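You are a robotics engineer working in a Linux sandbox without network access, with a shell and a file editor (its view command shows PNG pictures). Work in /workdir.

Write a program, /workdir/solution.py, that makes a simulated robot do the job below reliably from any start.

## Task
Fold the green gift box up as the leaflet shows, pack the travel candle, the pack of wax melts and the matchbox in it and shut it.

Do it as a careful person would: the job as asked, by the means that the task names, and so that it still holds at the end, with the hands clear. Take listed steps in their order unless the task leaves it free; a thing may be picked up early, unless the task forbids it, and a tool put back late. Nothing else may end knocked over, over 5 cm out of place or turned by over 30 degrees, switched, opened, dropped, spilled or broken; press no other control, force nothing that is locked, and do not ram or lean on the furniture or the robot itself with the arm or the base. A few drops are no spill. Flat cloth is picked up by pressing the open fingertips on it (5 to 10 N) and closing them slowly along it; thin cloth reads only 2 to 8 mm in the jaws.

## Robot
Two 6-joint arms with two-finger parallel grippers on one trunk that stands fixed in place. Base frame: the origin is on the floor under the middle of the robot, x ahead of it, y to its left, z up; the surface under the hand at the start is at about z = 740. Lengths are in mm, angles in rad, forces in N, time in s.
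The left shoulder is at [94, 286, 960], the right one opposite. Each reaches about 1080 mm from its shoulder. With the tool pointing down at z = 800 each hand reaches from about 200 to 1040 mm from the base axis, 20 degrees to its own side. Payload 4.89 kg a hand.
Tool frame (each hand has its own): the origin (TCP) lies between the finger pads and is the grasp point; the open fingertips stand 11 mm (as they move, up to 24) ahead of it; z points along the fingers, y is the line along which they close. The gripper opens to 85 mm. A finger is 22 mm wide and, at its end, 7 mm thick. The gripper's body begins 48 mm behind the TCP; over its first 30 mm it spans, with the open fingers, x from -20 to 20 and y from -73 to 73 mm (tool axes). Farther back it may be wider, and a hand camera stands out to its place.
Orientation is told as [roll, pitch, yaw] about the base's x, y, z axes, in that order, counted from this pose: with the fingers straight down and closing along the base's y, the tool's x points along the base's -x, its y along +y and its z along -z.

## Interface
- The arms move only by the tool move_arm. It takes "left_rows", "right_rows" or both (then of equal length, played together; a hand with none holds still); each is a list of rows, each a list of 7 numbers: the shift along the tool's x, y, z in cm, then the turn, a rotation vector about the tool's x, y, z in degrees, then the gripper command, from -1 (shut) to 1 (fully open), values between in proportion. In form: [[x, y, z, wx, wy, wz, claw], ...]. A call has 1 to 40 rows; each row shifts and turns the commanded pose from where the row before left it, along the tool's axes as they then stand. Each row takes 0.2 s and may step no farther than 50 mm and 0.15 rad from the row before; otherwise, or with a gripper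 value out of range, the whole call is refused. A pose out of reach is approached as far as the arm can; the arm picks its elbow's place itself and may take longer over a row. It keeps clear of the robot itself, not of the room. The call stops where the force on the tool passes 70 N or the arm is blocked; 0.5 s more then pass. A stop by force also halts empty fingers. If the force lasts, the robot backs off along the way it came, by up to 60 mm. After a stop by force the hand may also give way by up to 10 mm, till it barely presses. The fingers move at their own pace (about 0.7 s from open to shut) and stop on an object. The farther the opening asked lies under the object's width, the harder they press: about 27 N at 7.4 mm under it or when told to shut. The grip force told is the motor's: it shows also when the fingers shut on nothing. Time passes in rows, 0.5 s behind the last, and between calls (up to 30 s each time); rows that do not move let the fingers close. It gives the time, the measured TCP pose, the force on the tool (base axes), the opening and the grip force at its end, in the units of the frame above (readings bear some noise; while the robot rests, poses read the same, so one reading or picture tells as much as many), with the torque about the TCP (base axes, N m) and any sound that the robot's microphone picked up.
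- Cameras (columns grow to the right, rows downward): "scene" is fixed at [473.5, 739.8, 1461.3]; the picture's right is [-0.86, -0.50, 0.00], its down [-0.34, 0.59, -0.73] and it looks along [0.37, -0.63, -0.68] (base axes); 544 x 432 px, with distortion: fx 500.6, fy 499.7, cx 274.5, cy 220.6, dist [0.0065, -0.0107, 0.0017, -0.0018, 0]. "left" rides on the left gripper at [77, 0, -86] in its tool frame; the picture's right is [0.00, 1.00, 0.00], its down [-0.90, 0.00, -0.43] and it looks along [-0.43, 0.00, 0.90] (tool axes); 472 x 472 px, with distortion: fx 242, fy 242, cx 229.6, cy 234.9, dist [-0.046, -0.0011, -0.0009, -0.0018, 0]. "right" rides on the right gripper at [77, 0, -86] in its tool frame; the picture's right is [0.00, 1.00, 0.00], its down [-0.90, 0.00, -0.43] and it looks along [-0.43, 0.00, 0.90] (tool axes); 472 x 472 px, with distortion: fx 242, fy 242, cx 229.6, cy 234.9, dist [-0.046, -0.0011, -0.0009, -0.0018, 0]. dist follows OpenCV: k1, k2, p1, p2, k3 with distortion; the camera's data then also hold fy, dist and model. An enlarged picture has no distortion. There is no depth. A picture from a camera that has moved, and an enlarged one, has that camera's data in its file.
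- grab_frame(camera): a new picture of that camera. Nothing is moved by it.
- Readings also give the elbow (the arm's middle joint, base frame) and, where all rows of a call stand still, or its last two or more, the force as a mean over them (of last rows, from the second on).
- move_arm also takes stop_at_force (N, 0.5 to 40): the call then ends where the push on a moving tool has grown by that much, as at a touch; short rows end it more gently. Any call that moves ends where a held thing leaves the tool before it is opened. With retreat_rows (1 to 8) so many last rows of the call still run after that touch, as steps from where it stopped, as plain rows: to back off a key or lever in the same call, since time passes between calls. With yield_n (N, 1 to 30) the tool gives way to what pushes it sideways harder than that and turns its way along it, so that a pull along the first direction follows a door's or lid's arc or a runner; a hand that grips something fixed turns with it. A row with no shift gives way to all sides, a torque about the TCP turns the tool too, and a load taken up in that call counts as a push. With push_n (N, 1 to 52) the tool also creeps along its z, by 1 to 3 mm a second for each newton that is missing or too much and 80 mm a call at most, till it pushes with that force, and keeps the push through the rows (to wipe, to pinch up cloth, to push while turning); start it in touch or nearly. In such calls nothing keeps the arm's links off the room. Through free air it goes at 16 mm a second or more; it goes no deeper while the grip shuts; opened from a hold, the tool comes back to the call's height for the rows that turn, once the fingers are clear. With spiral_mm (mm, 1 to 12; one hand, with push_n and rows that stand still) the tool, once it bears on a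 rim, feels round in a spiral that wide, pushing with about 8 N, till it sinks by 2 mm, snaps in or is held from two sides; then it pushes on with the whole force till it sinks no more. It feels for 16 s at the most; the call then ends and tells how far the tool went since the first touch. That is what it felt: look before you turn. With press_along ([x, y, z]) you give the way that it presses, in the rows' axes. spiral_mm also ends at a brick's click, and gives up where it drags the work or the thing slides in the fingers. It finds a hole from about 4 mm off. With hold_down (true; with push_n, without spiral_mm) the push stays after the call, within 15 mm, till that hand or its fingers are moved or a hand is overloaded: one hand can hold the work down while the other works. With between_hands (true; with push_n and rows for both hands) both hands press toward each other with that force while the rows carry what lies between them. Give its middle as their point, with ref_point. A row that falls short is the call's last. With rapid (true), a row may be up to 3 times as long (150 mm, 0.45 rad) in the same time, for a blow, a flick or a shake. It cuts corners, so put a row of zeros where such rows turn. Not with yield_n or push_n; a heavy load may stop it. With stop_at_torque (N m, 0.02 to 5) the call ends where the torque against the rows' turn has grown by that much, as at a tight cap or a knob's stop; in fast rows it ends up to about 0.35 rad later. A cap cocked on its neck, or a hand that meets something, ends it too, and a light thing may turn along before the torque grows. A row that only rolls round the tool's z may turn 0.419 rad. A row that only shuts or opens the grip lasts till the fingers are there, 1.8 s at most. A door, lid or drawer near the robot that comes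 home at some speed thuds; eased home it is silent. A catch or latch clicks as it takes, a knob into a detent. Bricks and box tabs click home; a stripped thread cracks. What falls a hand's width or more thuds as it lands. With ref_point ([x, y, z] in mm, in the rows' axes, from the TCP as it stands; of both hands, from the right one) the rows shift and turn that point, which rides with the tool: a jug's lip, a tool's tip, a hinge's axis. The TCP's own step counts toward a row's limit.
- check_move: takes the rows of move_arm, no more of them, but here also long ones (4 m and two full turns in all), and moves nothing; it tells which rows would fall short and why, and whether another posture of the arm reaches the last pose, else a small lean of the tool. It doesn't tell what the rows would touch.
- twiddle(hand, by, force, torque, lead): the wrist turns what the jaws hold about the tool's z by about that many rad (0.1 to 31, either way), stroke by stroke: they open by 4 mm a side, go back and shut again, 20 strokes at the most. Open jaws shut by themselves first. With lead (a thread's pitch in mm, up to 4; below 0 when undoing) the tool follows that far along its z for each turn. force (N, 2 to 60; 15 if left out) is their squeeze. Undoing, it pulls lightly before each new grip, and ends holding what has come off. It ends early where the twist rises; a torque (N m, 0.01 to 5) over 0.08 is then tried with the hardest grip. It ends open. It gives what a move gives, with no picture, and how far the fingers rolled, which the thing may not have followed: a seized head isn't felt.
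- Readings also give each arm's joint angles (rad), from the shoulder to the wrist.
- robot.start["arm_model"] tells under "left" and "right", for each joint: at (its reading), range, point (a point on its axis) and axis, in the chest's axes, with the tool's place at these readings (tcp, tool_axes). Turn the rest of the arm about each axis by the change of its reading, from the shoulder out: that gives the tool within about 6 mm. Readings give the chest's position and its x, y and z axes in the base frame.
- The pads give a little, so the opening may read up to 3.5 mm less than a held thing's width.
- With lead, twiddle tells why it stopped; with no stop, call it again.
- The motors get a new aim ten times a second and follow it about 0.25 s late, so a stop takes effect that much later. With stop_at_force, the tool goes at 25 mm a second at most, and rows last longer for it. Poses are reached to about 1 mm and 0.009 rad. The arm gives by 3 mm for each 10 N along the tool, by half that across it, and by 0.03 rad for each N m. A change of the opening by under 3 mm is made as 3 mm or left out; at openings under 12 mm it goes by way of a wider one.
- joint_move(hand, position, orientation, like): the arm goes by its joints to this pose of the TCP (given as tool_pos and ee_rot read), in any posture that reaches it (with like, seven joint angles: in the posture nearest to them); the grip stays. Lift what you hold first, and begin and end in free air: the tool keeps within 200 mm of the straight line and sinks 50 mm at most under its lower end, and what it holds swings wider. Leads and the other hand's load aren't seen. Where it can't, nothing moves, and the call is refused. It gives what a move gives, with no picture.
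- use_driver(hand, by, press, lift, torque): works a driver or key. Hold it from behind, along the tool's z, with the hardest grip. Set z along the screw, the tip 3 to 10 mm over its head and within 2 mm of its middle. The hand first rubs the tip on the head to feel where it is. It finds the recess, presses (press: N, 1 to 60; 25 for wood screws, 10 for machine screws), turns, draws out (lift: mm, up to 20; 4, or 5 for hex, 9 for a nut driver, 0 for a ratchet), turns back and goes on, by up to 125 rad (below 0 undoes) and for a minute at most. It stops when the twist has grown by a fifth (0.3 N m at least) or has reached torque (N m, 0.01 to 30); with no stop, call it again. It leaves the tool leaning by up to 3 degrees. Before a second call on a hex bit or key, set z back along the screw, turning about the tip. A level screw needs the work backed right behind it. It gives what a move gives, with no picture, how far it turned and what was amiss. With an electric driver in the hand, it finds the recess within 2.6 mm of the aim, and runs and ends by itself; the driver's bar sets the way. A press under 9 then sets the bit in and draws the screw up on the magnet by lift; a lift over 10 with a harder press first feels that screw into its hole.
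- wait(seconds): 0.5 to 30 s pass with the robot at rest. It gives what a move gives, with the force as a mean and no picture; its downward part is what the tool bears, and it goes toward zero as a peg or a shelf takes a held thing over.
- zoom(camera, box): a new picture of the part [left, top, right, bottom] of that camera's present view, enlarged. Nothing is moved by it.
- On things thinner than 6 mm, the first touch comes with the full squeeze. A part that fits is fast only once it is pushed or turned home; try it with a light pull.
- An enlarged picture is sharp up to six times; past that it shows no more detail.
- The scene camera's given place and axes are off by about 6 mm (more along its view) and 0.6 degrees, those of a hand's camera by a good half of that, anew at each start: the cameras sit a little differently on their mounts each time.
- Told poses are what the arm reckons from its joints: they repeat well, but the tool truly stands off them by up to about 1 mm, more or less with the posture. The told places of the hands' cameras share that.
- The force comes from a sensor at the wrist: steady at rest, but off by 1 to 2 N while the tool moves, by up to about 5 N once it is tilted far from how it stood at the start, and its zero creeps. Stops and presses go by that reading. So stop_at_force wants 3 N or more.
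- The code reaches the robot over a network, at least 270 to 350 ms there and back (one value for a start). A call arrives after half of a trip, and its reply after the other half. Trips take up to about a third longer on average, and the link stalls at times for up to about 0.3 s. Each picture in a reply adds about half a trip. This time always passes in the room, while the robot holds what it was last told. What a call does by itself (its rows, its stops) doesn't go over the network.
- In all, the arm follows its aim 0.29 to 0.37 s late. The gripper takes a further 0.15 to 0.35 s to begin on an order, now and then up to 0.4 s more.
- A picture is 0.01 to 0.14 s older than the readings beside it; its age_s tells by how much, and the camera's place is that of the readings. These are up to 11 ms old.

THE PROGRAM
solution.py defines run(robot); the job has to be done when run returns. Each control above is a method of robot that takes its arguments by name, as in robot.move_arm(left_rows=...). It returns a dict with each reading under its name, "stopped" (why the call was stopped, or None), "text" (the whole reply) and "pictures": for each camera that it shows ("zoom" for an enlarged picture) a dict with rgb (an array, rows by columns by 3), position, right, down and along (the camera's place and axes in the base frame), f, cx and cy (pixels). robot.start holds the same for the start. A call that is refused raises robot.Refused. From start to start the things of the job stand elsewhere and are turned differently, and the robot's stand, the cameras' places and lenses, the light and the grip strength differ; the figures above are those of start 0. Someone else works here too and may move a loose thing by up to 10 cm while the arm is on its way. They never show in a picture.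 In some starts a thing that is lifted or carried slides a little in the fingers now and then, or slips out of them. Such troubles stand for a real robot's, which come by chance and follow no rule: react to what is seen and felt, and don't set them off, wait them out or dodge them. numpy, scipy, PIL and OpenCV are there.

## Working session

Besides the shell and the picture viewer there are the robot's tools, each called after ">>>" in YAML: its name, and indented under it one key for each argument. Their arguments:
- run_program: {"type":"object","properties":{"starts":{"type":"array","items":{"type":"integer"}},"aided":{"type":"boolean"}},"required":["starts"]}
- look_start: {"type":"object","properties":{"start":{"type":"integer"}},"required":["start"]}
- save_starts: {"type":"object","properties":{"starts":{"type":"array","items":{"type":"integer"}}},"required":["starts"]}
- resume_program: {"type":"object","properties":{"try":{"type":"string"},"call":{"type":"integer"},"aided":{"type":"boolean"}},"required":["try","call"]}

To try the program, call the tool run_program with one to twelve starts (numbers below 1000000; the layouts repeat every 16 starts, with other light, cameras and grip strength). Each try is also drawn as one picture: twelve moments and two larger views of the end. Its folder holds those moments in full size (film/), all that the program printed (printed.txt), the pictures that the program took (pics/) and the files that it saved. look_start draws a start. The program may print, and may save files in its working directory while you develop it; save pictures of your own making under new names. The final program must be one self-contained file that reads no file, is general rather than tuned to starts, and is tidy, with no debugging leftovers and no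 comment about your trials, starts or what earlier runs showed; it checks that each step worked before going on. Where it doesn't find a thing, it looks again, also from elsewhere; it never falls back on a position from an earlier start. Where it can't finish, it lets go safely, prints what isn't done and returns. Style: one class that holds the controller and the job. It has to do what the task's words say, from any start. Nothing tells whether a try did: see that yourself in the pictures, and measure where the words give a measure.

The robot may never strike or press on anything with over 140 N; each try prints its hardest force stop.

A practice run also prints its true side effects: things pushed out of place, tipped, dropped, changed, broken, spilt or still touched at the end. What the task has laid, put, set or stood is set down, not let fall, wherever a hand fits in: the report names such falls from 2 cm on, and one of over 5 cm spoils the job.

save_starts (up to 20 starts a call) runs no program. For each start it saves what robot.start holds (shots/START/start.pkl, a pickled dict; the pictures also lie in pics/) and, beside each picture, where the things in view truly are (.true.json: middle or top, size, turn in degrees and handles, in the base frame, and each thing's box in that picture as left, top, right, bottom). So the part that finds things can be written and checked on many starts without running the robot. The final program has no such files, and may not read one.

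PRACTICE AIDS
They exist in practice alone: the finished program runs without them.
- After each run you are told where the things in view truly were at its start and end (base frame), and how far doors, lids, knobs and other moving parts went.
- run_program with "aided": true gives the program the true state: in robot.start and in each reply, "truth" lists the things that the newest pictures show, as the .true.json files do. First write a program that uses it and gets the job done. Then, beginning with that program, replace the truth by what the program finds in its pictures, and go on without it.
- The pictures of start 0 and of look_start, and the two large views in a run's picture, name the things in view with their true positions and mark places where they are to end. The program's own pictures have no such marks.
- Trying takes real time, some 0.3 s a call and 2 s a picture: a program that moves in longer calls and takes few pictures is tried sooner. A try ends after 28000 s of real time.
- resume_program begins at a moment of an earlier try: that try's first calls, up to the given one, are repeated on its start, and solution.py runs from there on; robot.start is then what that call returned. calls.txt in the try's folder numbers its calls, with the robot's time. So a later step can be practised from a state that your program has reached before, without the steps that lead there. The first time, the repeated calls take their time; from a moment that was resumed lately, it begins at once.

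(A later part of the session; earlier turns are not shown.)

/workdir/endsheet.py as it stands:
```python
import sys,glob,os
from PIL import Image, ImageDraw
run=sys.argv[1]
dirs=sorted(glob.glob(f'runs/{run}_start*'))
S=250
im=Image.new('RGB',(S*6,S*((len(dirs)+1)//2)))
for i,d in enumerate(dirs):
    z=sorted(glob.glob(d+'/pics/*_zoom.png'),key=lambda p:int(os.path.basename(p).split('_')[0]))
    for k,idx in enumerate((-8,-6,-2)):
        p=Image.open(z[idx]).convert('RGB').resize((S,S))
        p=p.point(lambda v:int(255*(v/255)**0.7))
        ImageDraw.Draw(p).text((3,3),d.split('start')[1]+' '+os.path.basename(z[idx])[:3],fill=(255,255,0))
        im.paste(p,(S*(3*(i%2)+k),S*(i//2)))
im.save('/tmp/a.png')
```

View /tmp/a.png

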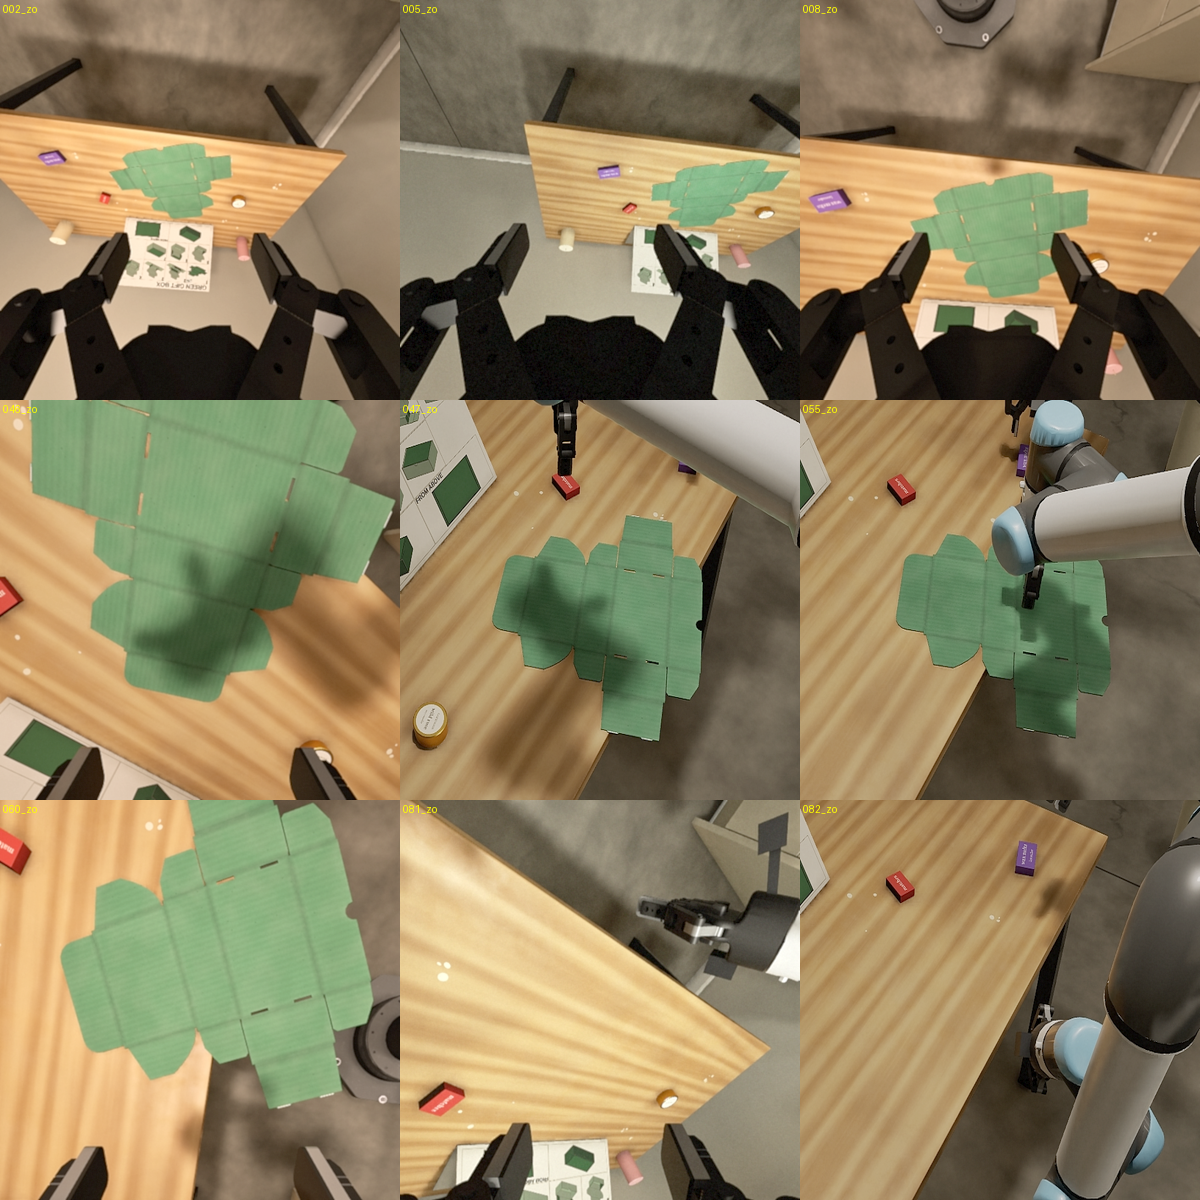

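```bash
cd /workdir; cat tab683.py; cat offl.py; cat parts/a_head.py; cat parts/d_see.py
```

```text
from offl import *
run='083_start683'
j=bare(); V=[pic(j,run,0,c) if False else None for c in ()]
def start(j,run,c):
    f=f'/workdir/runs/{run}/pics/000_{c}.png'; d=json.load(open(f[:-3]+'json')); d['rgb']=np.array(Image.open(f).convert('RGB')); return j.view(c,d)
V=[start(j,run,c) for c in ('scene','left','right')]
W=lambda: print('heading %.1f d %.0f'%(heading_of(j.table), j.table[:2,3]@j.table[:2,1]), j.table[:2,3], j.ends)
print(j.find_table(V)); W()
V+=[pic(j,run,2,'left'),pic(j,run,5,'right'),pic(j,run,6,'scene')]
print(j.find_table(V)); W()
e=pic(j,run,8,'left'); t=j.table.copy()
print(j.find_edge(e)); W()
ims=[]
for v in (V[1],V[3],V[4],e):
    r=v['rgb'].copy(); m=is_wood(v['colour']); r[m]=(r[m]*.5+(0,0,127)).astype('u1')
    for T,c in ((t,(255,0,0)),(j.table,(255,255,0))):
        p=j.project(v,carry(T,[(x,0,0) for x in np.linspace(*j.ends,30)]))
        for q in p: cv2.circle(r,tuple(np.int32(q)),2,c,-1)
    ims.append(cv2.resize(r,(480,480)))
Image.fromarray(np.vstack([np.hstack(ims[:2]),np.hstack(ims[2:])])).save('/tmp/a.png')
"""offline views from a run's pics folder"""
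import sys, glob, json
from PIL import Image
from job import *
np.set_printoptions(precision=1, suppress=True, linewidth=200)
def bare():
    j = GiftBoxJob.__new__(GiftBoxJob); j.mount = {c: np.eye(4) for c in ('scene', 'left', 'right')}; j.angles = {}; j.arm = lambda h: np.zeros((1, 0, 4)); return j
def pic(j, run, n, camera):
    f = glob.glob(f'/workdir/runs/{run}/pics/{n:03d}_*.png')[0]; d = json.load(open(f[:-3]+'json')); d['rgb'] = np.array(Image.open(f).convert('RGB'))
    return j.view(camera, d)
"""Folds a roll-end gift box from its flat blank, packs three things in it and shuts it."""
import itertools
import re

import cv2
import numpy as np
from scipy.optimize import least_squares
from scipy.spatial import cKDTree
from scipy.spatial.transform import Rotation

HANDS = ("left", "right")
SIDE = {"left": -1, "right": 1}
OTHER = {"left": "right", "right": "left"}
TOOL_DOWN = np.diag([-1.0, 1.0, -1.0])
X, Y, UP = np.eye(3)
TABLE_Z = 740.0
# The upper corner of the kitchen counter, with some margin, from the near left corner of the table's top.
COUNTER = np.array([177.0, -328.0, 185.0])
# The robot's mast stands behind the base's origin.
MAST_X = -70.0

# The left arm; the right one is its mirror image.
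ARM_BASE, UPPER_ARM, FOREARM, NECK, HAND = np.array([60.0, 420.0, 960.0]), 425.0, 392.0, 100.0, 242.0
SHOULDER_INSET, FOREARM_INSET, WRIST_INSET = 138.0, 7.0, 134.0
JOINT_LOW, JOINT_HIGH = np.array([[-2.9, -1.6, 0.14, -1.1, 0.3, -3.0], [2.9, 1.9, 2.79, 4.7, 2.84, 3.0]])
LEVERS = np.array([850.0, 850.0, 600.0, 300.0, 270.0, 100.0])
HAND_CAMERA = np.array([77.0, 0.0, -86.0])
# Where the parts begin in the row of balls that encloses an arm.
FIRST_WRIST_BALL, FIRST_HAND_BALL, FIRST_GRIPPER_BALL, FIRST_FINGER_BALL = 17, 24, 30, 38

# The things in packing order: length, width, height, where each is set down and how far it is then pushed aside.
CANDLE, MELTS, MATCHBOX = "travel candle", "pack of wax melts", "matchbox"
THINGS = {
    CANDLE: dict(size=(56, 56, 26), place=(18, 12), push=(29, 7), bite=11, offset=0),
    MELTS: dict(size=(72, 40, 18), place=(-26, 4), push=(-24, 0), bite=11, offset=0),
    MATCHBOX: dict(size=(56, 36, 17), place=(-2, -16), push=None, bite=9, offset=4),
}
# The diameter of the white label on the candle's lid.
LABEL = 47.0

# The box, in its own frame: origin under the middle of its floor, x to the right, y towards the lid.
CARD = 1.5
HALF_X, HALF_Y = 90.7, 53.6
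EAR_X, WING_X, RIM = 88.4, 82.5, 4.7
LID_Y, TUCK_Y, BALANCE_Y = 113.6, 218.1, 57.0
OVERHANG, KNEE = 28.0, 32.0
STAGES = ("edge", "tipping", "ears", "first wall", "second wall", "packing", "closing")
# What a place costs the plan if it leaves an arm next to no room.
TIGHT = 15
OPEN_BOX = {"front": 90, "back": 90, **{f"{hand} {panel}": 90 for hand in HANDS
                                        for panel in ("outer", "rim", "inner", "front ear", "back ear")}}


def both_halves(half):
    return half + [(-x, y) for x, y in reversed(half)]


def strip(x0, y0, x1, y1):
    return [(x0, -y0), (x1, -y1), (x1, y1), (x0, y0)]


def blank_panels():
    """For each panel of the flat blank: the panel it hangs on, a point on its crease, the way it points, its outline."""
    ear = [(EAR_X, 56.5), (133, 56.5), (137, 60), (137, 97.5), (113.5, 111.5), (EAR_X, 112.5)]
    wing = [(WING_X, 114.5), (95, 118), (105, 123.5), (122, 141), (135.5, 159), (135.5, 195), (WING_X, 214)]
    tuck = [(78.5, TUCK_Y), (78.5, 252), (76, 262), (68, 270.5), (57, 273.5)]
    panels = {
        "floor": (None, (0, 0), (0, 1), both_halves([(HALF_X, -HALF_Y), (HALF_X, HALF_Y)])),
        "front": ("floor", (0, -HALF_Y), (0, -1), both_halves([(EAR_X, -HALF_Y), (EAR_X, -113), (10, -113), (7, -105)])),
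        "back": ("floor", (0, HALF_Y), (0, 1), both_halves([(EAR_X, HALF_Y), (EAR_X, LID_Y)])),
        "lid": ("back", (0, LID_Y), (0, 1), both_halves([(83.5, LID_Y), (83.5, TUCK_Y)])),
        "tuck": ("lid", (0, TUCK_Y), (0, 1), both_halves(tuck)),
    }
    for hand, side in SIDE.items():
        for name, parent, crease, outline in [
                ("front ear", "front", EAR_X, [(x, -y) for x, y in ear]), ("back ear", "back", EAR_X, ear),
                ("outer", "floor", HALF_X, strip(HALF_X, 54.5, 150.8, 54.5)),
                ("rim", hand + " outer", 150.8, strip(150.8, 54.5, 155.5, 52)),
                ("inner", hand + " rim", 155.5, strip(155.5, 51.5, 215, 48.5)), ("wing", "lid", WING_X, wing)]:
            panels[f"{hand} {name}"] = parent, (side * crease, 0), (side, 0), [(side * x, y) for x, y in outline]
    return panels


PANELS = blank_panels()


def vec(*values):
    return np.array(values, float)


def unit(v):
    return np.asarray(v, float) / np.linalg.norm(v, axis=-1, keepdims=True)


def dot(a, b):
    return np.sum(a * b, axis=-1)


def sin(degrees):
    return np.sin(np.radians(degrees))


def cos(degrees):
    return np.cos(np.radians(degrees))


def wrap(degrees):
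    return (degrees + 180) % 360 - 180


def turn(axis, degrees):
    return cv2.Rodrigues(unit(axis) * np.radians(degrees))[0]


def rigid(position=(0, 0, 0), axes=np.eye(3)):
    pose = np.eye(4)
    pose[:3, :3], pose[:3, 3] = axes, position
    return pose


def flat(x, y, heading=0.0, z=0.0):
    return rigid((x, y, z), turn(UP, heading))


def hinge(point, axis, degrees):
    """The motion that turns space about a line."""
    axes = turn(axis, degrees)
    return rigid(np.asarray(point, float) - axes @ point, axes)


def carry(pose, points):
    return np.asarray(points, float) @ pose[:3, :3].T + pose[:3, 3]


def within(frame, pose):
    """A pose as seen from a frame."""
    return np.linalg.solve(frame, pose)


def shifted(pose, by):
    return rigid(by) @ pose


def backed(pose, by):
    return pose @ rigid((0, 0, -by))


def heading_of(pose):
    return np.degrees(np.arctan2(pose[1, 0], pose[0, 0]))


def gap(a, b):
    return np.linalg.norm(a[:3, 3] - b[:3, 3])


def turn_between(a, b):
    return Rotation.from_matrix(a[:3, :3].T @ b[:3, :3]).as_rotvec()


def blend(a, b, share):
    return rigid(a[:3, 3] + share * (b[:3, 3] - a[:3, 3]), a[:3, :3] @ cv2.Rodrigues(share * turn_between(a, b))[0])


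def tip_ahead(opening):
    """How far the fingertips stand ahead of the tool's origin."""
    return np.interp(opening, [0, 20, 40, 60, 85], [24, 24, 22.2, 18.6, 11])


def tool(tip, along, camera, opening=0.0, finger=None):
    """The tool pose that points along `along`, camera to the side of `camera`, with `tip` between the
    fingertips or, given `finger`, at the inner edge of the fingertip that lies on that side."""
    z = unit(along)
    x = unit(np.asarray(camera, float) - z * (z @ camera))
    y = np.cross(z, x)
    origin = np.asarray(tip, float) - tip_ahead(opening) * z
    if finger is not None:
        origin = origin - np.sign(y @ finger) * y * opening / 2
    return rigid(origin, np.column_stack([x, y, z]))


def touching(panel, spot, along, camera):
    """The pose of a shut hand whose fingertips touch the outer face of a panel at `spot` (as on the flat blank)."""
    pose = tool((0, 0, 0), along, camera)
    corners = carry(pose, [(x * sx, y * sy, z) for sx in (-1, 1) for sy in (-1, 1)
                           for x, y, z in ((11, 0, 24), (11, 5.8, 24), (7, 13, 17.5))])
    inward = panel[:3, 2]
    depth = corners @ inward
    weights = np.exp((depth - depth.max()) / 2.5)
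    contact = weights @ corners / weights.sum()
    contact += inward * (depth.max() - contact @ inward)
    return shifted(pose, carry(panel, (*spot, 0)) - contact)


def folded(name, angles):
    """Where a panel of the flat blank goes when the creases stand at `angles`."""
    parent, crease, (dx, dy), _ = PANELS[name]
    if parent is None:
        return np.eye(4)
    return folded(parent, angles) @ hinge((*crease, CARD / 2), (dy, -dx, 0), angles.get(name, 0.0))


def outline_of(name):
    return np.array([(x, y, CARD / 2) for x, y in PANELS[name][3]])


def edge_points(name, spacing):
    """Points along a panel's outline, and the outline's direction at each."""
    points, ways, corners = [], [], outline_of(name)
    for a, b in zip(corners, np.roll(corners, -1, 0)):
        count = max(1, round(np.linalg.norm(b - a) / spacing))
        points += [a + (b - a) * (k + 0.5) / count for k in range(count)]
        ways += [unit(b - a)] * count
    return np.array(points), np.array(ways)


def face_points(name):
    """Points all over a panel."""
    edge = edge_points(name, 12)[0]
    return np.vstack([edge.mean(0) + share * (edge - edge.mean(0)) for share in (1.0, 0.7, 0.35)])


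EDGES = {name: edge_points(name, 5) for name in PANELS}
FACES = {name: face_points(name) for name in PANELS}


def card_points(angles):
    return np.vstack([carry(folded(name, angles), points) for name, points in FACES.items()])


def top_points(name):
    """Points all over a thing's top, in the frame of its middle."""
    points = grid(np.linspace(-0.5, 0.5, 11), np.linspace(-0.5, 0.5, 11), 0.5).reshape(-1, 3)
    if name == CANDLE:
        points[:, :2] *= 0.5 / np.maximum(0.5, np.hypot(*points[:, :2].T))[:, None]
    return points * THINGS[name]["size"]


def solve_arm(hand, poses):
    """The elbow-up joint angles for tool poses; a row of NaN for a pose out of reach."""
    poses = np.reshape(poses, (-1, 4, 4)) * vec(1, -SIDE[hand], 1, 1)[:, None]
    x, z = poses[:, :3, 0], poses[:, :3, 2]
    wrist = poses[:, :3, 3] - HAND * z - ARM_BASE
    with np.errstate(invalid="ignore"):
        bearing = np.arctan2(wrist[:, 1], wrist[:, 0]) + np.arcsin(WRIST_INSET / np.hypot(wrist[:, 0], wrist[:, 1]))
        out = np.outer(np.cos(bearing), X) + np.outer(np.sin(bearing), Y)
        across = np.cross(UP, out)
        neck = unit(np.cross(z, across))
        far, high = dot(wrist - NECK * neck, out), (wrist - NECK * neck)[:, 2]
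        elbow = np.arccos((far ** 2 + high ** 2 - UPPER_ARM ** 2 - FOREARM ** 2) / (2 * UPPER_ARM * FOREARM))
        shoulder = np.arctan2(far, high) - np.arctan2(FOREARM * np.sin(elbow), UPPER_ARM + FOREARM * np.cos(elbow))
        joints = np.column_stack([-bearing, shoulder, elbow, shoulder + elbow + np.arctan2(neck[:, 2], dot(neck, out)),
                                  np.arccos(-dot(z, across)), np.arctan2(dot(np.cross(neck, x), z), -dot(neck, x))])
    joints[~((joints > JOINT_LOW) & (joints < JOINT_HIGH)).all(1)] = np.nan
    return joints


def place_arm(hand, joints, opening=85.0):
    """The tool poses at these joint angles, and for each the balls (x, y, z, radius) that enclose the arm."""
    bearing, shoulder, elbow, pitch, tilt, roll = np.reshape(joints, (-1, 6)).T[:, :, None]
    out = np.cos(bearing) * X - np.sin(bearing) * Y
    across = np.cross(UP, out)
    start = ARM_BASE - SHOULDER_INSET * across
    bend = start + UPPER_ARM * (np.sin(shoulder) * out + np.cos(shoulder) * UP)
    inner_bend = bend + (SHOULDER_INSET - FOREARM_INSET) * across
    end = inner_bend + FOREARM * (np.sin(shoulder + elbow) * out + np.cos(shoulder + elbow) * UP)
    nape = end - (WRIST_INSET - FOREARM_INSET) * across
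    neck = np.cos(pitch - shoulder - elbow) * out + np.sin(pitch - shoulder - elbow) * UP
    z = np.sin(tilt) * np.cross(across, neck) - np.cos(tilt) * across
    x = np.sin(roll) * np.cross(z, neck) - np.cos(roll) * neck
    y, tcp = np.cross(z, x), nape + NECK * neck + HAND * z
    links = [(start, bend, 62, 6), (bend - 20 * across, inner_bend, 62, 3), (inner_bend, end, 48, 8),
             (end + 15 * across, nape, 45, 4), (nape - 20 * neck, nape + NECK * neck, 45, 3),
             (tcp - 275 * z, tcp - 100 * z, 43, 6), (tcp - 35 * x - 102 * z, tcp + 78 * x - 100 * z, 24, 4),
             (tcp - 50 * y - 66 * z, tcp + 50 * y - 66 * z, 25, 4)]
    for way in (-1, 1):
        tip = tcp + way * (opening / 2 + 3) * y + (tip_ahead(opening) - 10) * z
        links.append((tip, tip + way * 7 * y - 42 * z, 13, 3))
    mirror = vec(1, -SIDE[hand], 1)
    balls = np.concatenate([np.dstack([np.linspace(a, b, count, axis=1) * mirror, np.full((len(a), count), radius)])
                            for a, b, radius, count in links], axis=1)
    poses = np.tile(np.eye(4), (len(tcp), 1, 1))
    poses[:, :3] = np.stack([x * mirror, np.cross(z * mirror, x * mirror), z * mirror, tcp * mirror], axis=2)
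    return poses, balls


def swept(hand, poses):
    """The balls that enclose the arm at any of these tool poses."""
    balls = place_arm(hand, solve_arm(hand, poses))[1].reshape(-1, 4)
    return balls[~np.isnan(balls[:, 0])]


def as_balls(points, radius):
    return np.c_[points, np.full(len(points), radius)]


def room_between(balls, others):
    """For each posture of an arm, the least distance to any of the other balls."""
    others = np.reshape(others, (-1, 4))
    apart = np.linalg.norm(balls[:, :, None, :3] - others[:, :3], axis=3) - balls[:, :, None, 3] - others[:, 3]
    return apart.min(axis=(1, 2))


def reachable(hand, poses):
    return not np.isnan(solve_arm(hand, poses)).any()


def camera_pose(picture):
    return rigid(picture["position"], np.column_stack([picture[axis] for axis in ("right", "down", "along")]))


def is_card(colour):
    return (colour[..., 0] < -0.17) & (colour[..., 1] < -0.08)


def is_wood(colour):
    red, blue, value = np.moveaxis(colour, -1, 0)
    return (red > 0) & (red < 0.6) & (blue < -0.25) & (value > 30) & (red - blue > np.interp(value, [80, 180], [0.6, 0.42]))


def is_thing(name, colour, shade):
    """The melts are purple, the matchbox is red, and the candle tin has a white label on top. In the shade all is
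    darker and warmer."""
    red, blue, value = np.moveaxis(colour, -1, 0)
    if name == MELTS:
        return (red > 0.08) & (blue > 0.18 - shade) & (value > 40 - 50 * shade)
    if name == MATCHBOX:
        return (red > 0.58 + shade / 2) & (blue > -0.5 - shade) & (red + blue > 0.3) & (value > 50 - 80 * shade)
    return (red > -0.09) & (red < 0.17 + shade) & (blue > -0.27 - shade) & (blue < 0.11) & (value > 105 - 250 * shade)
< truncated lines 360-465 >
...The near edge is one of the long sides.
                if on_edge.sum() > best and (high - low).argmax() == 0:
                    best, edge = on_edge.sum(), rim[on_edge, :2]
        if best < 50:
            return False
        dx, dy, x, y = cv2.fitLine(np.float32(edge), cv2.DIST_HUBER, 0, 0.01, 0.01).ravel()
        self.table = flat(x, y, np.degrees(np.arctan2(dy, dx)) + 180 * (dy > 0), TABLE_Z)
        self.ends = np.percentile(carry(np.linalg.inv(self.table), points[top])[:, 0], [0.3, 99.7])
        return True

    def find_edge(self, view):
        """Sets the table's frame more exactly, by a view of its near edge from above."""
        xs, ys = np.arange(*self.ends, 4.0), np.arange(-50, 50.0)
        colour = self.colours(view, carry(self.table, grid(xs, ys)))
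        wood = np.float32(is_wood(colour))
        floor = (1 - wood) * ~is_card(colour) * (colour[..., 2] > 25)
        step = cv2.blur(wood, (1, 13))[13:] * cv2.blur(floor, (1, 13))[:-13]
        seen = step.max(0) > 0.7
        if seen.sum() < 40:
            return False
        edge = np.c_[xs, ys[step.argmax(0)] + 6.5][seen]
        dx, dy, x, y = cv2.fitLine(np.float32(edge), cv2.DIST_HUBER, 0, 0.01, 0.01).ravel()
        self.table = self.table @ flat(0, y - x * dy / dx, np.degrees(np.arctan(dy / dx)))
        return True

    def find_clutter(self, views):
        """Notes where anything but the card and the three things stands on the table. Its far strip is left alone."""
        cells = grid(np.arange(self.ends[0] + 40, self.ends[1] - 40, 5.0), np.arange(60, 550, 5.0))
        points = carry(self.table, cells)
        seen = [self.colours(view, points) for view in views]
        free = [is_wood(c) for c in seen] + [np.linalg.norm(points - pose[:3, 3], axis=2) < 65 for pose in self.things.values()]
        free.append(cKDTree(self.loose_points()).query(points)[0] < 30)
        taken = np.any([c[..., 2] > 30 for c in seen], axis=0) & ~np.any(free, axis=0)
        taken = cv2.morphologyEx(np.uint8(taken), cv2.MORPH_OPEN, disc(3)) > 0
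        self.clutter = cKDTree(np.vstack([cells[taken], cells[-1]])[:, :2])

    def find_blank(self, views):
        """The rough pose of the flat blank, or None."""
        xs, ys = np.arange(0, 1500, 6.0), np.arange(-1200, 1200, 6.0)
        seen = [self.colours(view, grid(xs, ys, TABLE_Z + CARD)) for view in views]
        votes = np.float32(np.where(np.any([is_wood(c) for c in seen], axis=0), -1,
                                    np.any([is_card(c) for c in seen], axis=0)))
        best, pose = 0.55, None
        for heading in range(0, 360, 4):
            shape = np.zeros((101, 101), np.float32)
            for name in PANELS:
                cv2.fillPoly(shape, [np.int32(np.round(carry(flat(300, 300, heading), outline_of(name))[:, :2] / 6))], 1)
            _, score, _, (column, row) = cv2.minMaxLoc(cv2.filter2D(votes, -1, shape / shape.sum(),
                                                                    borderType=cv2.BORDER_CONSTANT))
            if score > best:
                best, pose = score, flat(xs[column], ys[row], heading, TABLE_Z)
        return pose

    def silhouette(self, view, box, angles, scale=1.0):
        shape = np.zeros(np.int32(scale * vec(*view["colour"].shape[:2])), np.uint8)
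        for name in PANELS:
            corners = self.project(view, carry(box @ folded(name, angles), outline_of(name)))
            cv2.fillPoly(shape, [np.int32(corners * scale * 8)], 1, shift=3)
        return shape

    def search_box(self, views, creases):
        """Shifts, turns and bends the model until it covers the green in the views best. Returns pose and angles."""
        def unpack(values):
            bent = {name: self.angles.get(name, 0.0) + change for name, change in zip(creases, values[3:])}
            return self.box @ flat(*values[:3]), {**self.angles, **bent}

        def cover(values):
            total = sum((vote * self.silhouette(view, *unpack(values), 0.3)).sum() for view, vote in zip(views, votes))
            return total / green - 1e-4 * abs(values).sum()

        votes = [cv2.resize(np.float32(np.where(is_card(view["colour"]), 1, -1.0 * (view["colour"][..., 2] > 32))),
                            self.silhouette(view, self.box, {}, 0.3).shape[::-1], interpolation=cv2.INTER_AREA)
                 for view in views]
        green = sum(np.maximum(vote, 0).sum() for vote in votes) + 1
        values = np.zeros(3 + len(creases))
        best = cover(values)
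        for step in (4, 40, 40, 16, 16, 16, 6, 6):
            for change in np.diag([1, 1, 0.4] + [1] * len(creases)) * step:
                for trial in (values + change, values - change):
                    score = cover(trial)
                    if score > best:
                        best, values = score, trial
        return unpack(values)

    def outline_matches(self, view, box, angles, reach):
        """Pairs the card's outline, as the model has it, with green edges up to `reach` pixels away. Gives the
        matched points' indices, edge pixels and outward normals, and how many points were in plain view."""
        frames = {name: box @ folded(name, angles) for name in PANELS}
        shape = self.silhouette(view, box, angles)
        pixels, ahead = (self.project(view, np.vstack([carry(frames[name], points + step * ways)
                                                       for name, (points, ways) in EDGES.items()])) for step in (0, 1))
        normals = unit((ahead - pixels)[:, ::-1] * (1, -1) + 1e-9)
        sides = np.float32(pixels[:, None] + normals[:, None] * vec(-5, -2.5, 2.5, 5)[:, None])
        covered = cv2.remap(shape, sides, None, cv2.INTER_NEAREST) > 0
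        index = np.flatnonzero((covered == (1, 1, 0, 0)).all(1) | (covered == (0, 0, 1, 1)).all(1))
        if len(index) == 0:
            return index, pixels[index], normals[index], 0
        pixels, normals = pixels[index], normals[index] * np.where(covered[index, :1], 1, -1)
        steps = np.arange(-reach - 3, reach + 3.1, 0.5)
        colour = self.sample(view, pixels[:, None] + normals[:, None] * steps[:, None])
        card, lit = is_card(colour), colour[..., 2] > 32
        green = np.clip(0.1 - colour[..., 0], 0, 0.5)
        fall = green[:, :-12] + green[:, 3:-9] - green[:, 9:-3] - green[:, 12:]
        fall *= card[:, :-12] & ~card[:, 12:] & lit[:, 12:]
        at = (fall * (1 - 0.4 * abs(steps[6:-6]) / reach)).argmax(1)
        rows = np.arange(len(index))[:, None]
        found = fall[rows[:, 0], at] > 0.3
        slope = np.maximum(0, -np.diff(green[rows, at[:, None] + np.arange(13)])) ** 2 + 1e-9
        offset = steps[at] + slope @ (np.arange(12) / 2 + 0.25) / slope.sum(1)
        middle = len(steps) // 2
        plain = (lit | card)[:, middle - 6] & lit[:, middle + 6]
        return index[found], (pixels + normals * offset[:, None])[found], normals[found], plain.sum()

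    def fit_box(self, views, box, angles, creases, cameras):
        """Fits the box's pose, the named creases and the named cameras' mounts to the card's outline in the views.
        Returns the pose, the angles and the share of the outline that agrees."""
        def unpack(values):
            for camera, error in zip(cameras, values[4 + len(creases):].reshape(-1, 6)):
                self.mount[camera] = rigid(error[:3], cv2.Rodrigues(np.radians(error[3:]))[0])
            bent = {name: angles.get(name, 0.0) + change for name, change in zip(creases, values[4:])}
            return box @ flat(*values[:3]), {**angles, **bent}

        def misses(values):
            pose, bent = unpack(values)
            points = np.vstack([carry(pose @ folded(name, bent), EDGES[name][0]) for name in PANELS])
            return np.concatenate([dot(self.project(view, points[index]) - pixels, normals) + values[3]
                                   for view, (index, pixels, normals, _) in zip(views, matches)])

        def cost(values):
            miss = misses(values)
            return np.r_[np.sign(miss) * scale * np.sqrt(np.log1p((miss / scale) ** 2)), 2 * values / spread]

        spread = np.r_[60, 60, 20, 0.5, [12] * len(creases), np.tile([3, 3, 3, 0.35, 0.35, 0.35], len(cameras))]
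        values = np.zeros(len(spread))
        for reach in (20, 10, 6, 4):
            matches, scale = [self.outline_matches(view, *unpack(values), reach) for view in views], reach / 4
            values = least_squares(cost, values, max_nfev=15).x
        agree = np.sum(abs(misses(values)) < 2.5) / max(60, sum(match[3] for match in matches))
        return *unpack(values), agree

    def locate_box(self, *vantages, creases=()):
        """Measures the box's pose and the named creases. A vantage is a hand, the direction in the box's frame that
        it looks from, and optionally the side for its camera. Where the views don't agree with the model, the hands
        look again from farther away."""
        points = card_points(self.angles)
        middle = (points.min(0) + points.max(0)) / 2
        radius = np.linalg.norm(points - middle, axis=1).max() + 20
        for farther, swing, enough in ((1, 0, 0.65), (1.35, 35, 0.6), (1.35, -35, 0.55), (1, 0, 0.5)):
            target, axes, views = carry(self.box, middle), self.box[:3, :3] @ turn(UP, swing), []
            for hand, way, *camera in vantages:
                views.append(self.look(hand, target, radius * farther, axes @ way, (200 + 0.75 * radius) * farther,
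                                       *(axes @ side for side in camera)))
            views = [view for view in views if view] + [self.close_up("scene", target, radius * farther + 40)]
            if farther > 1 and self.angles.get("back", 0) < 10:
                blank = self.find_blank(views)
                self.box = self.box if blank is None else blank
            mounts, cameras = dict(self.mount), [] if self.calibrated else sorted({view["camera"] for view in views})
            box, angles, agree = self.fit_box(views, *self.search_box(views, creases), creases, cameras)
            if agree > enough:
                self.note_box(box)
                self.angles = angles
                return views
            self.mount = mounts
        raise RuntimeError("the box cannot be made out")

    def note_box(self, box):
        """What is packed moves with the box."""
        self.things.update({name: box @ within(self.box, self.things[name]) for name in self.packed})
        self.box = box

    def spot_thing(self, name, view, near=None):
        """The pose of a thing's middle, x along its length, and how well it shows; or None."""
        height = THINGS[name]["size"][2]
        cell = 2.0 if near is None else 1.0
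        if near is None:
            points = carry(self.table, grid(np.arange(*self.ends, cell), np.arange(-20, 640, cell), height))
        else:
            points = grid(*(np.arange(-170, 170, cell) + near[k, 3] for k in (0, 1)), TABLE_Z + height)
        colour = self.colours(view, points)
        for shade in (0,) if near is None else (0, 0.1, 0.2):
            mask = cv2.morphologyEx(np.uint8(is_thing(name, colour, shade)), cv2.MORPH_CLOSE, disc(5 / cell))
            mask = cv2.morphologyEx(mask, cv2.MORPH_OPEN, disc(4 / cell))
            finds = [self.match_patch(name, view, np.float32(points[rim[:, 0, 1], rim[:, 0, 0], :2]), cell)
                     for rim in cv2.findContours(mask, cv2.RETR_EXTERNAL, cv2.CHAIN_APPROX_NONE)[0]]
            if any(finds):
                return max(filter(None, finds), key=lambda find: find[1])
        return None

    def match_patch(self, name, view, rim, cell):
        """Takes a patch of the right colour for the thing's top. Gives the pose and how well it fits, or None."""
        length, width, height = THINGS[name]["size"]
        (x, y), sides, heading = cv2.minAreaRect(rim)
        pose = flat(x, y, heading + 90 * (sides[0] < sides[1]), TABLE_Z + height / 2)
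        eye = within(pose, self.eye(view))[:3, 3]
        if name == CANDLE:
            ring = self.colours(view, carry(pose, [[(27 * cos(a), 27 * sin(a), height / 2) for a in range(0, 360, 10)]]))
            if np.mean(ring[..., 1] < -0.35) < 0.5:
                return None
            expected, flank, filled = (LABEL, LABEL), np.zeros(2), np.pi / 4
        else:
            # The sides that face the camera widen the patch.
            expected, flank, filled = (length, width), height * abs(eye[:2]) / eye[2], 1.0
        excess = vec(max(sides), min(sides)) + cell - expected
        extra = np.clip(excess, 0, flank)
        miss = abs(excess - extra).max()
        if miss > 8 or cv2.contourArea(rim) < 0.75 * filled * sides[0] * sides[1]:
            return None
        return pose @ flat(*(-np.sign(eye[:2]) * extra / 2)), 1 / np.linalg.norm(eye) / (4 + miss)

    def spot_things(self, names, views, near=None):
        """Updates the named things' poses from their best view. Returns whether all were seen."""
        seen = 0
        for name in names:
            finds = [find for find in (self.spot_thing(name, view, near) for view in views if view) if find]
            if finds:
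                pose, before = max(finds, key=lambda find: find[1])[0], self.things.get(name, np.eye(4))
                turned = 0 if name == CANDLE else wrap(2 * (heading_of(pose) - heading_of(before))) / 2
                self.things[name], seen = rigid(pose[:3, 3], before[:3, :3] @ turn(UP, turned)), seen + 1
        return seen == len(names)

    def spot_tumbled(self, name, view):
        """Takes a patch in the box that is neither card nor a packed thing for a thing that has not landed flat."""
        cells = grid(np.arange(-78, 79, 2.0), np.arange(-44, 45, 2.0), 20)
        colour = self.colours(view, carry(self.box, cells))
        patch = ~is_card(colour) & (colour[..., 2] > 40) & (cKDTree(self.packed_points()).query(cells[..., :2])[0] > 10)
        patch = cv2.morphologyEx(np.uint8(patch), cv2.MORPH_OPEN, disc(2)) > 0
        if patch.sum() < 100:
            return False
        (x, y), sides, heading = cv2.minAreaRect(np.float32(cells[patch, :2]))
        self.things[name] = self.box @ flat(x, y, heading + 90 * (sides[0] < sides[1]), 20)
        return True

    def roam(self):
        """Views of the whole table from the free hands, from one place after another."""
        middle = self.ends.mean()
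        for offset, depth, distance in ((260, 230, 520), (100, 330, 420), (420, 300, 420), (250, 100, 380)):
            for hand in HANDS:
                target = carry(self.table, (middle + SIDE[hand] * offset, depth, 0))
                for looker in (hand, OTHER[hand]):
                    view = looker not in self.busy and self.look(
                        looker, target, distance, self.table[:3, :3] @ (0, -0.45, 1), distance, -0.3 * self.table[:3, 1])
                    if view:
                        yield view
                        break
```

```bash
cd /workdir; python3 endsheet.py 083; ls runs | tail -15; cat runs/083_start683/printed.txt
```

```text
082_start687
082_start701
082_start703
083_start673
083_start674
083_start677
083_start679
083_start683
083_start684
083_start691
083_start692
083_start693
083_start696
083_start702
083_start717
The pack of wax melts has slipped from the right hand.
Stopped, as the box cannot be made out. Not done: take up the blank; raise the front and back walls; fold the ears in; raise the side walls and roll the inner walls in; lock the side walls; pack the things; fold the lid's wings; fold the tuck flap; shut the lid.
```

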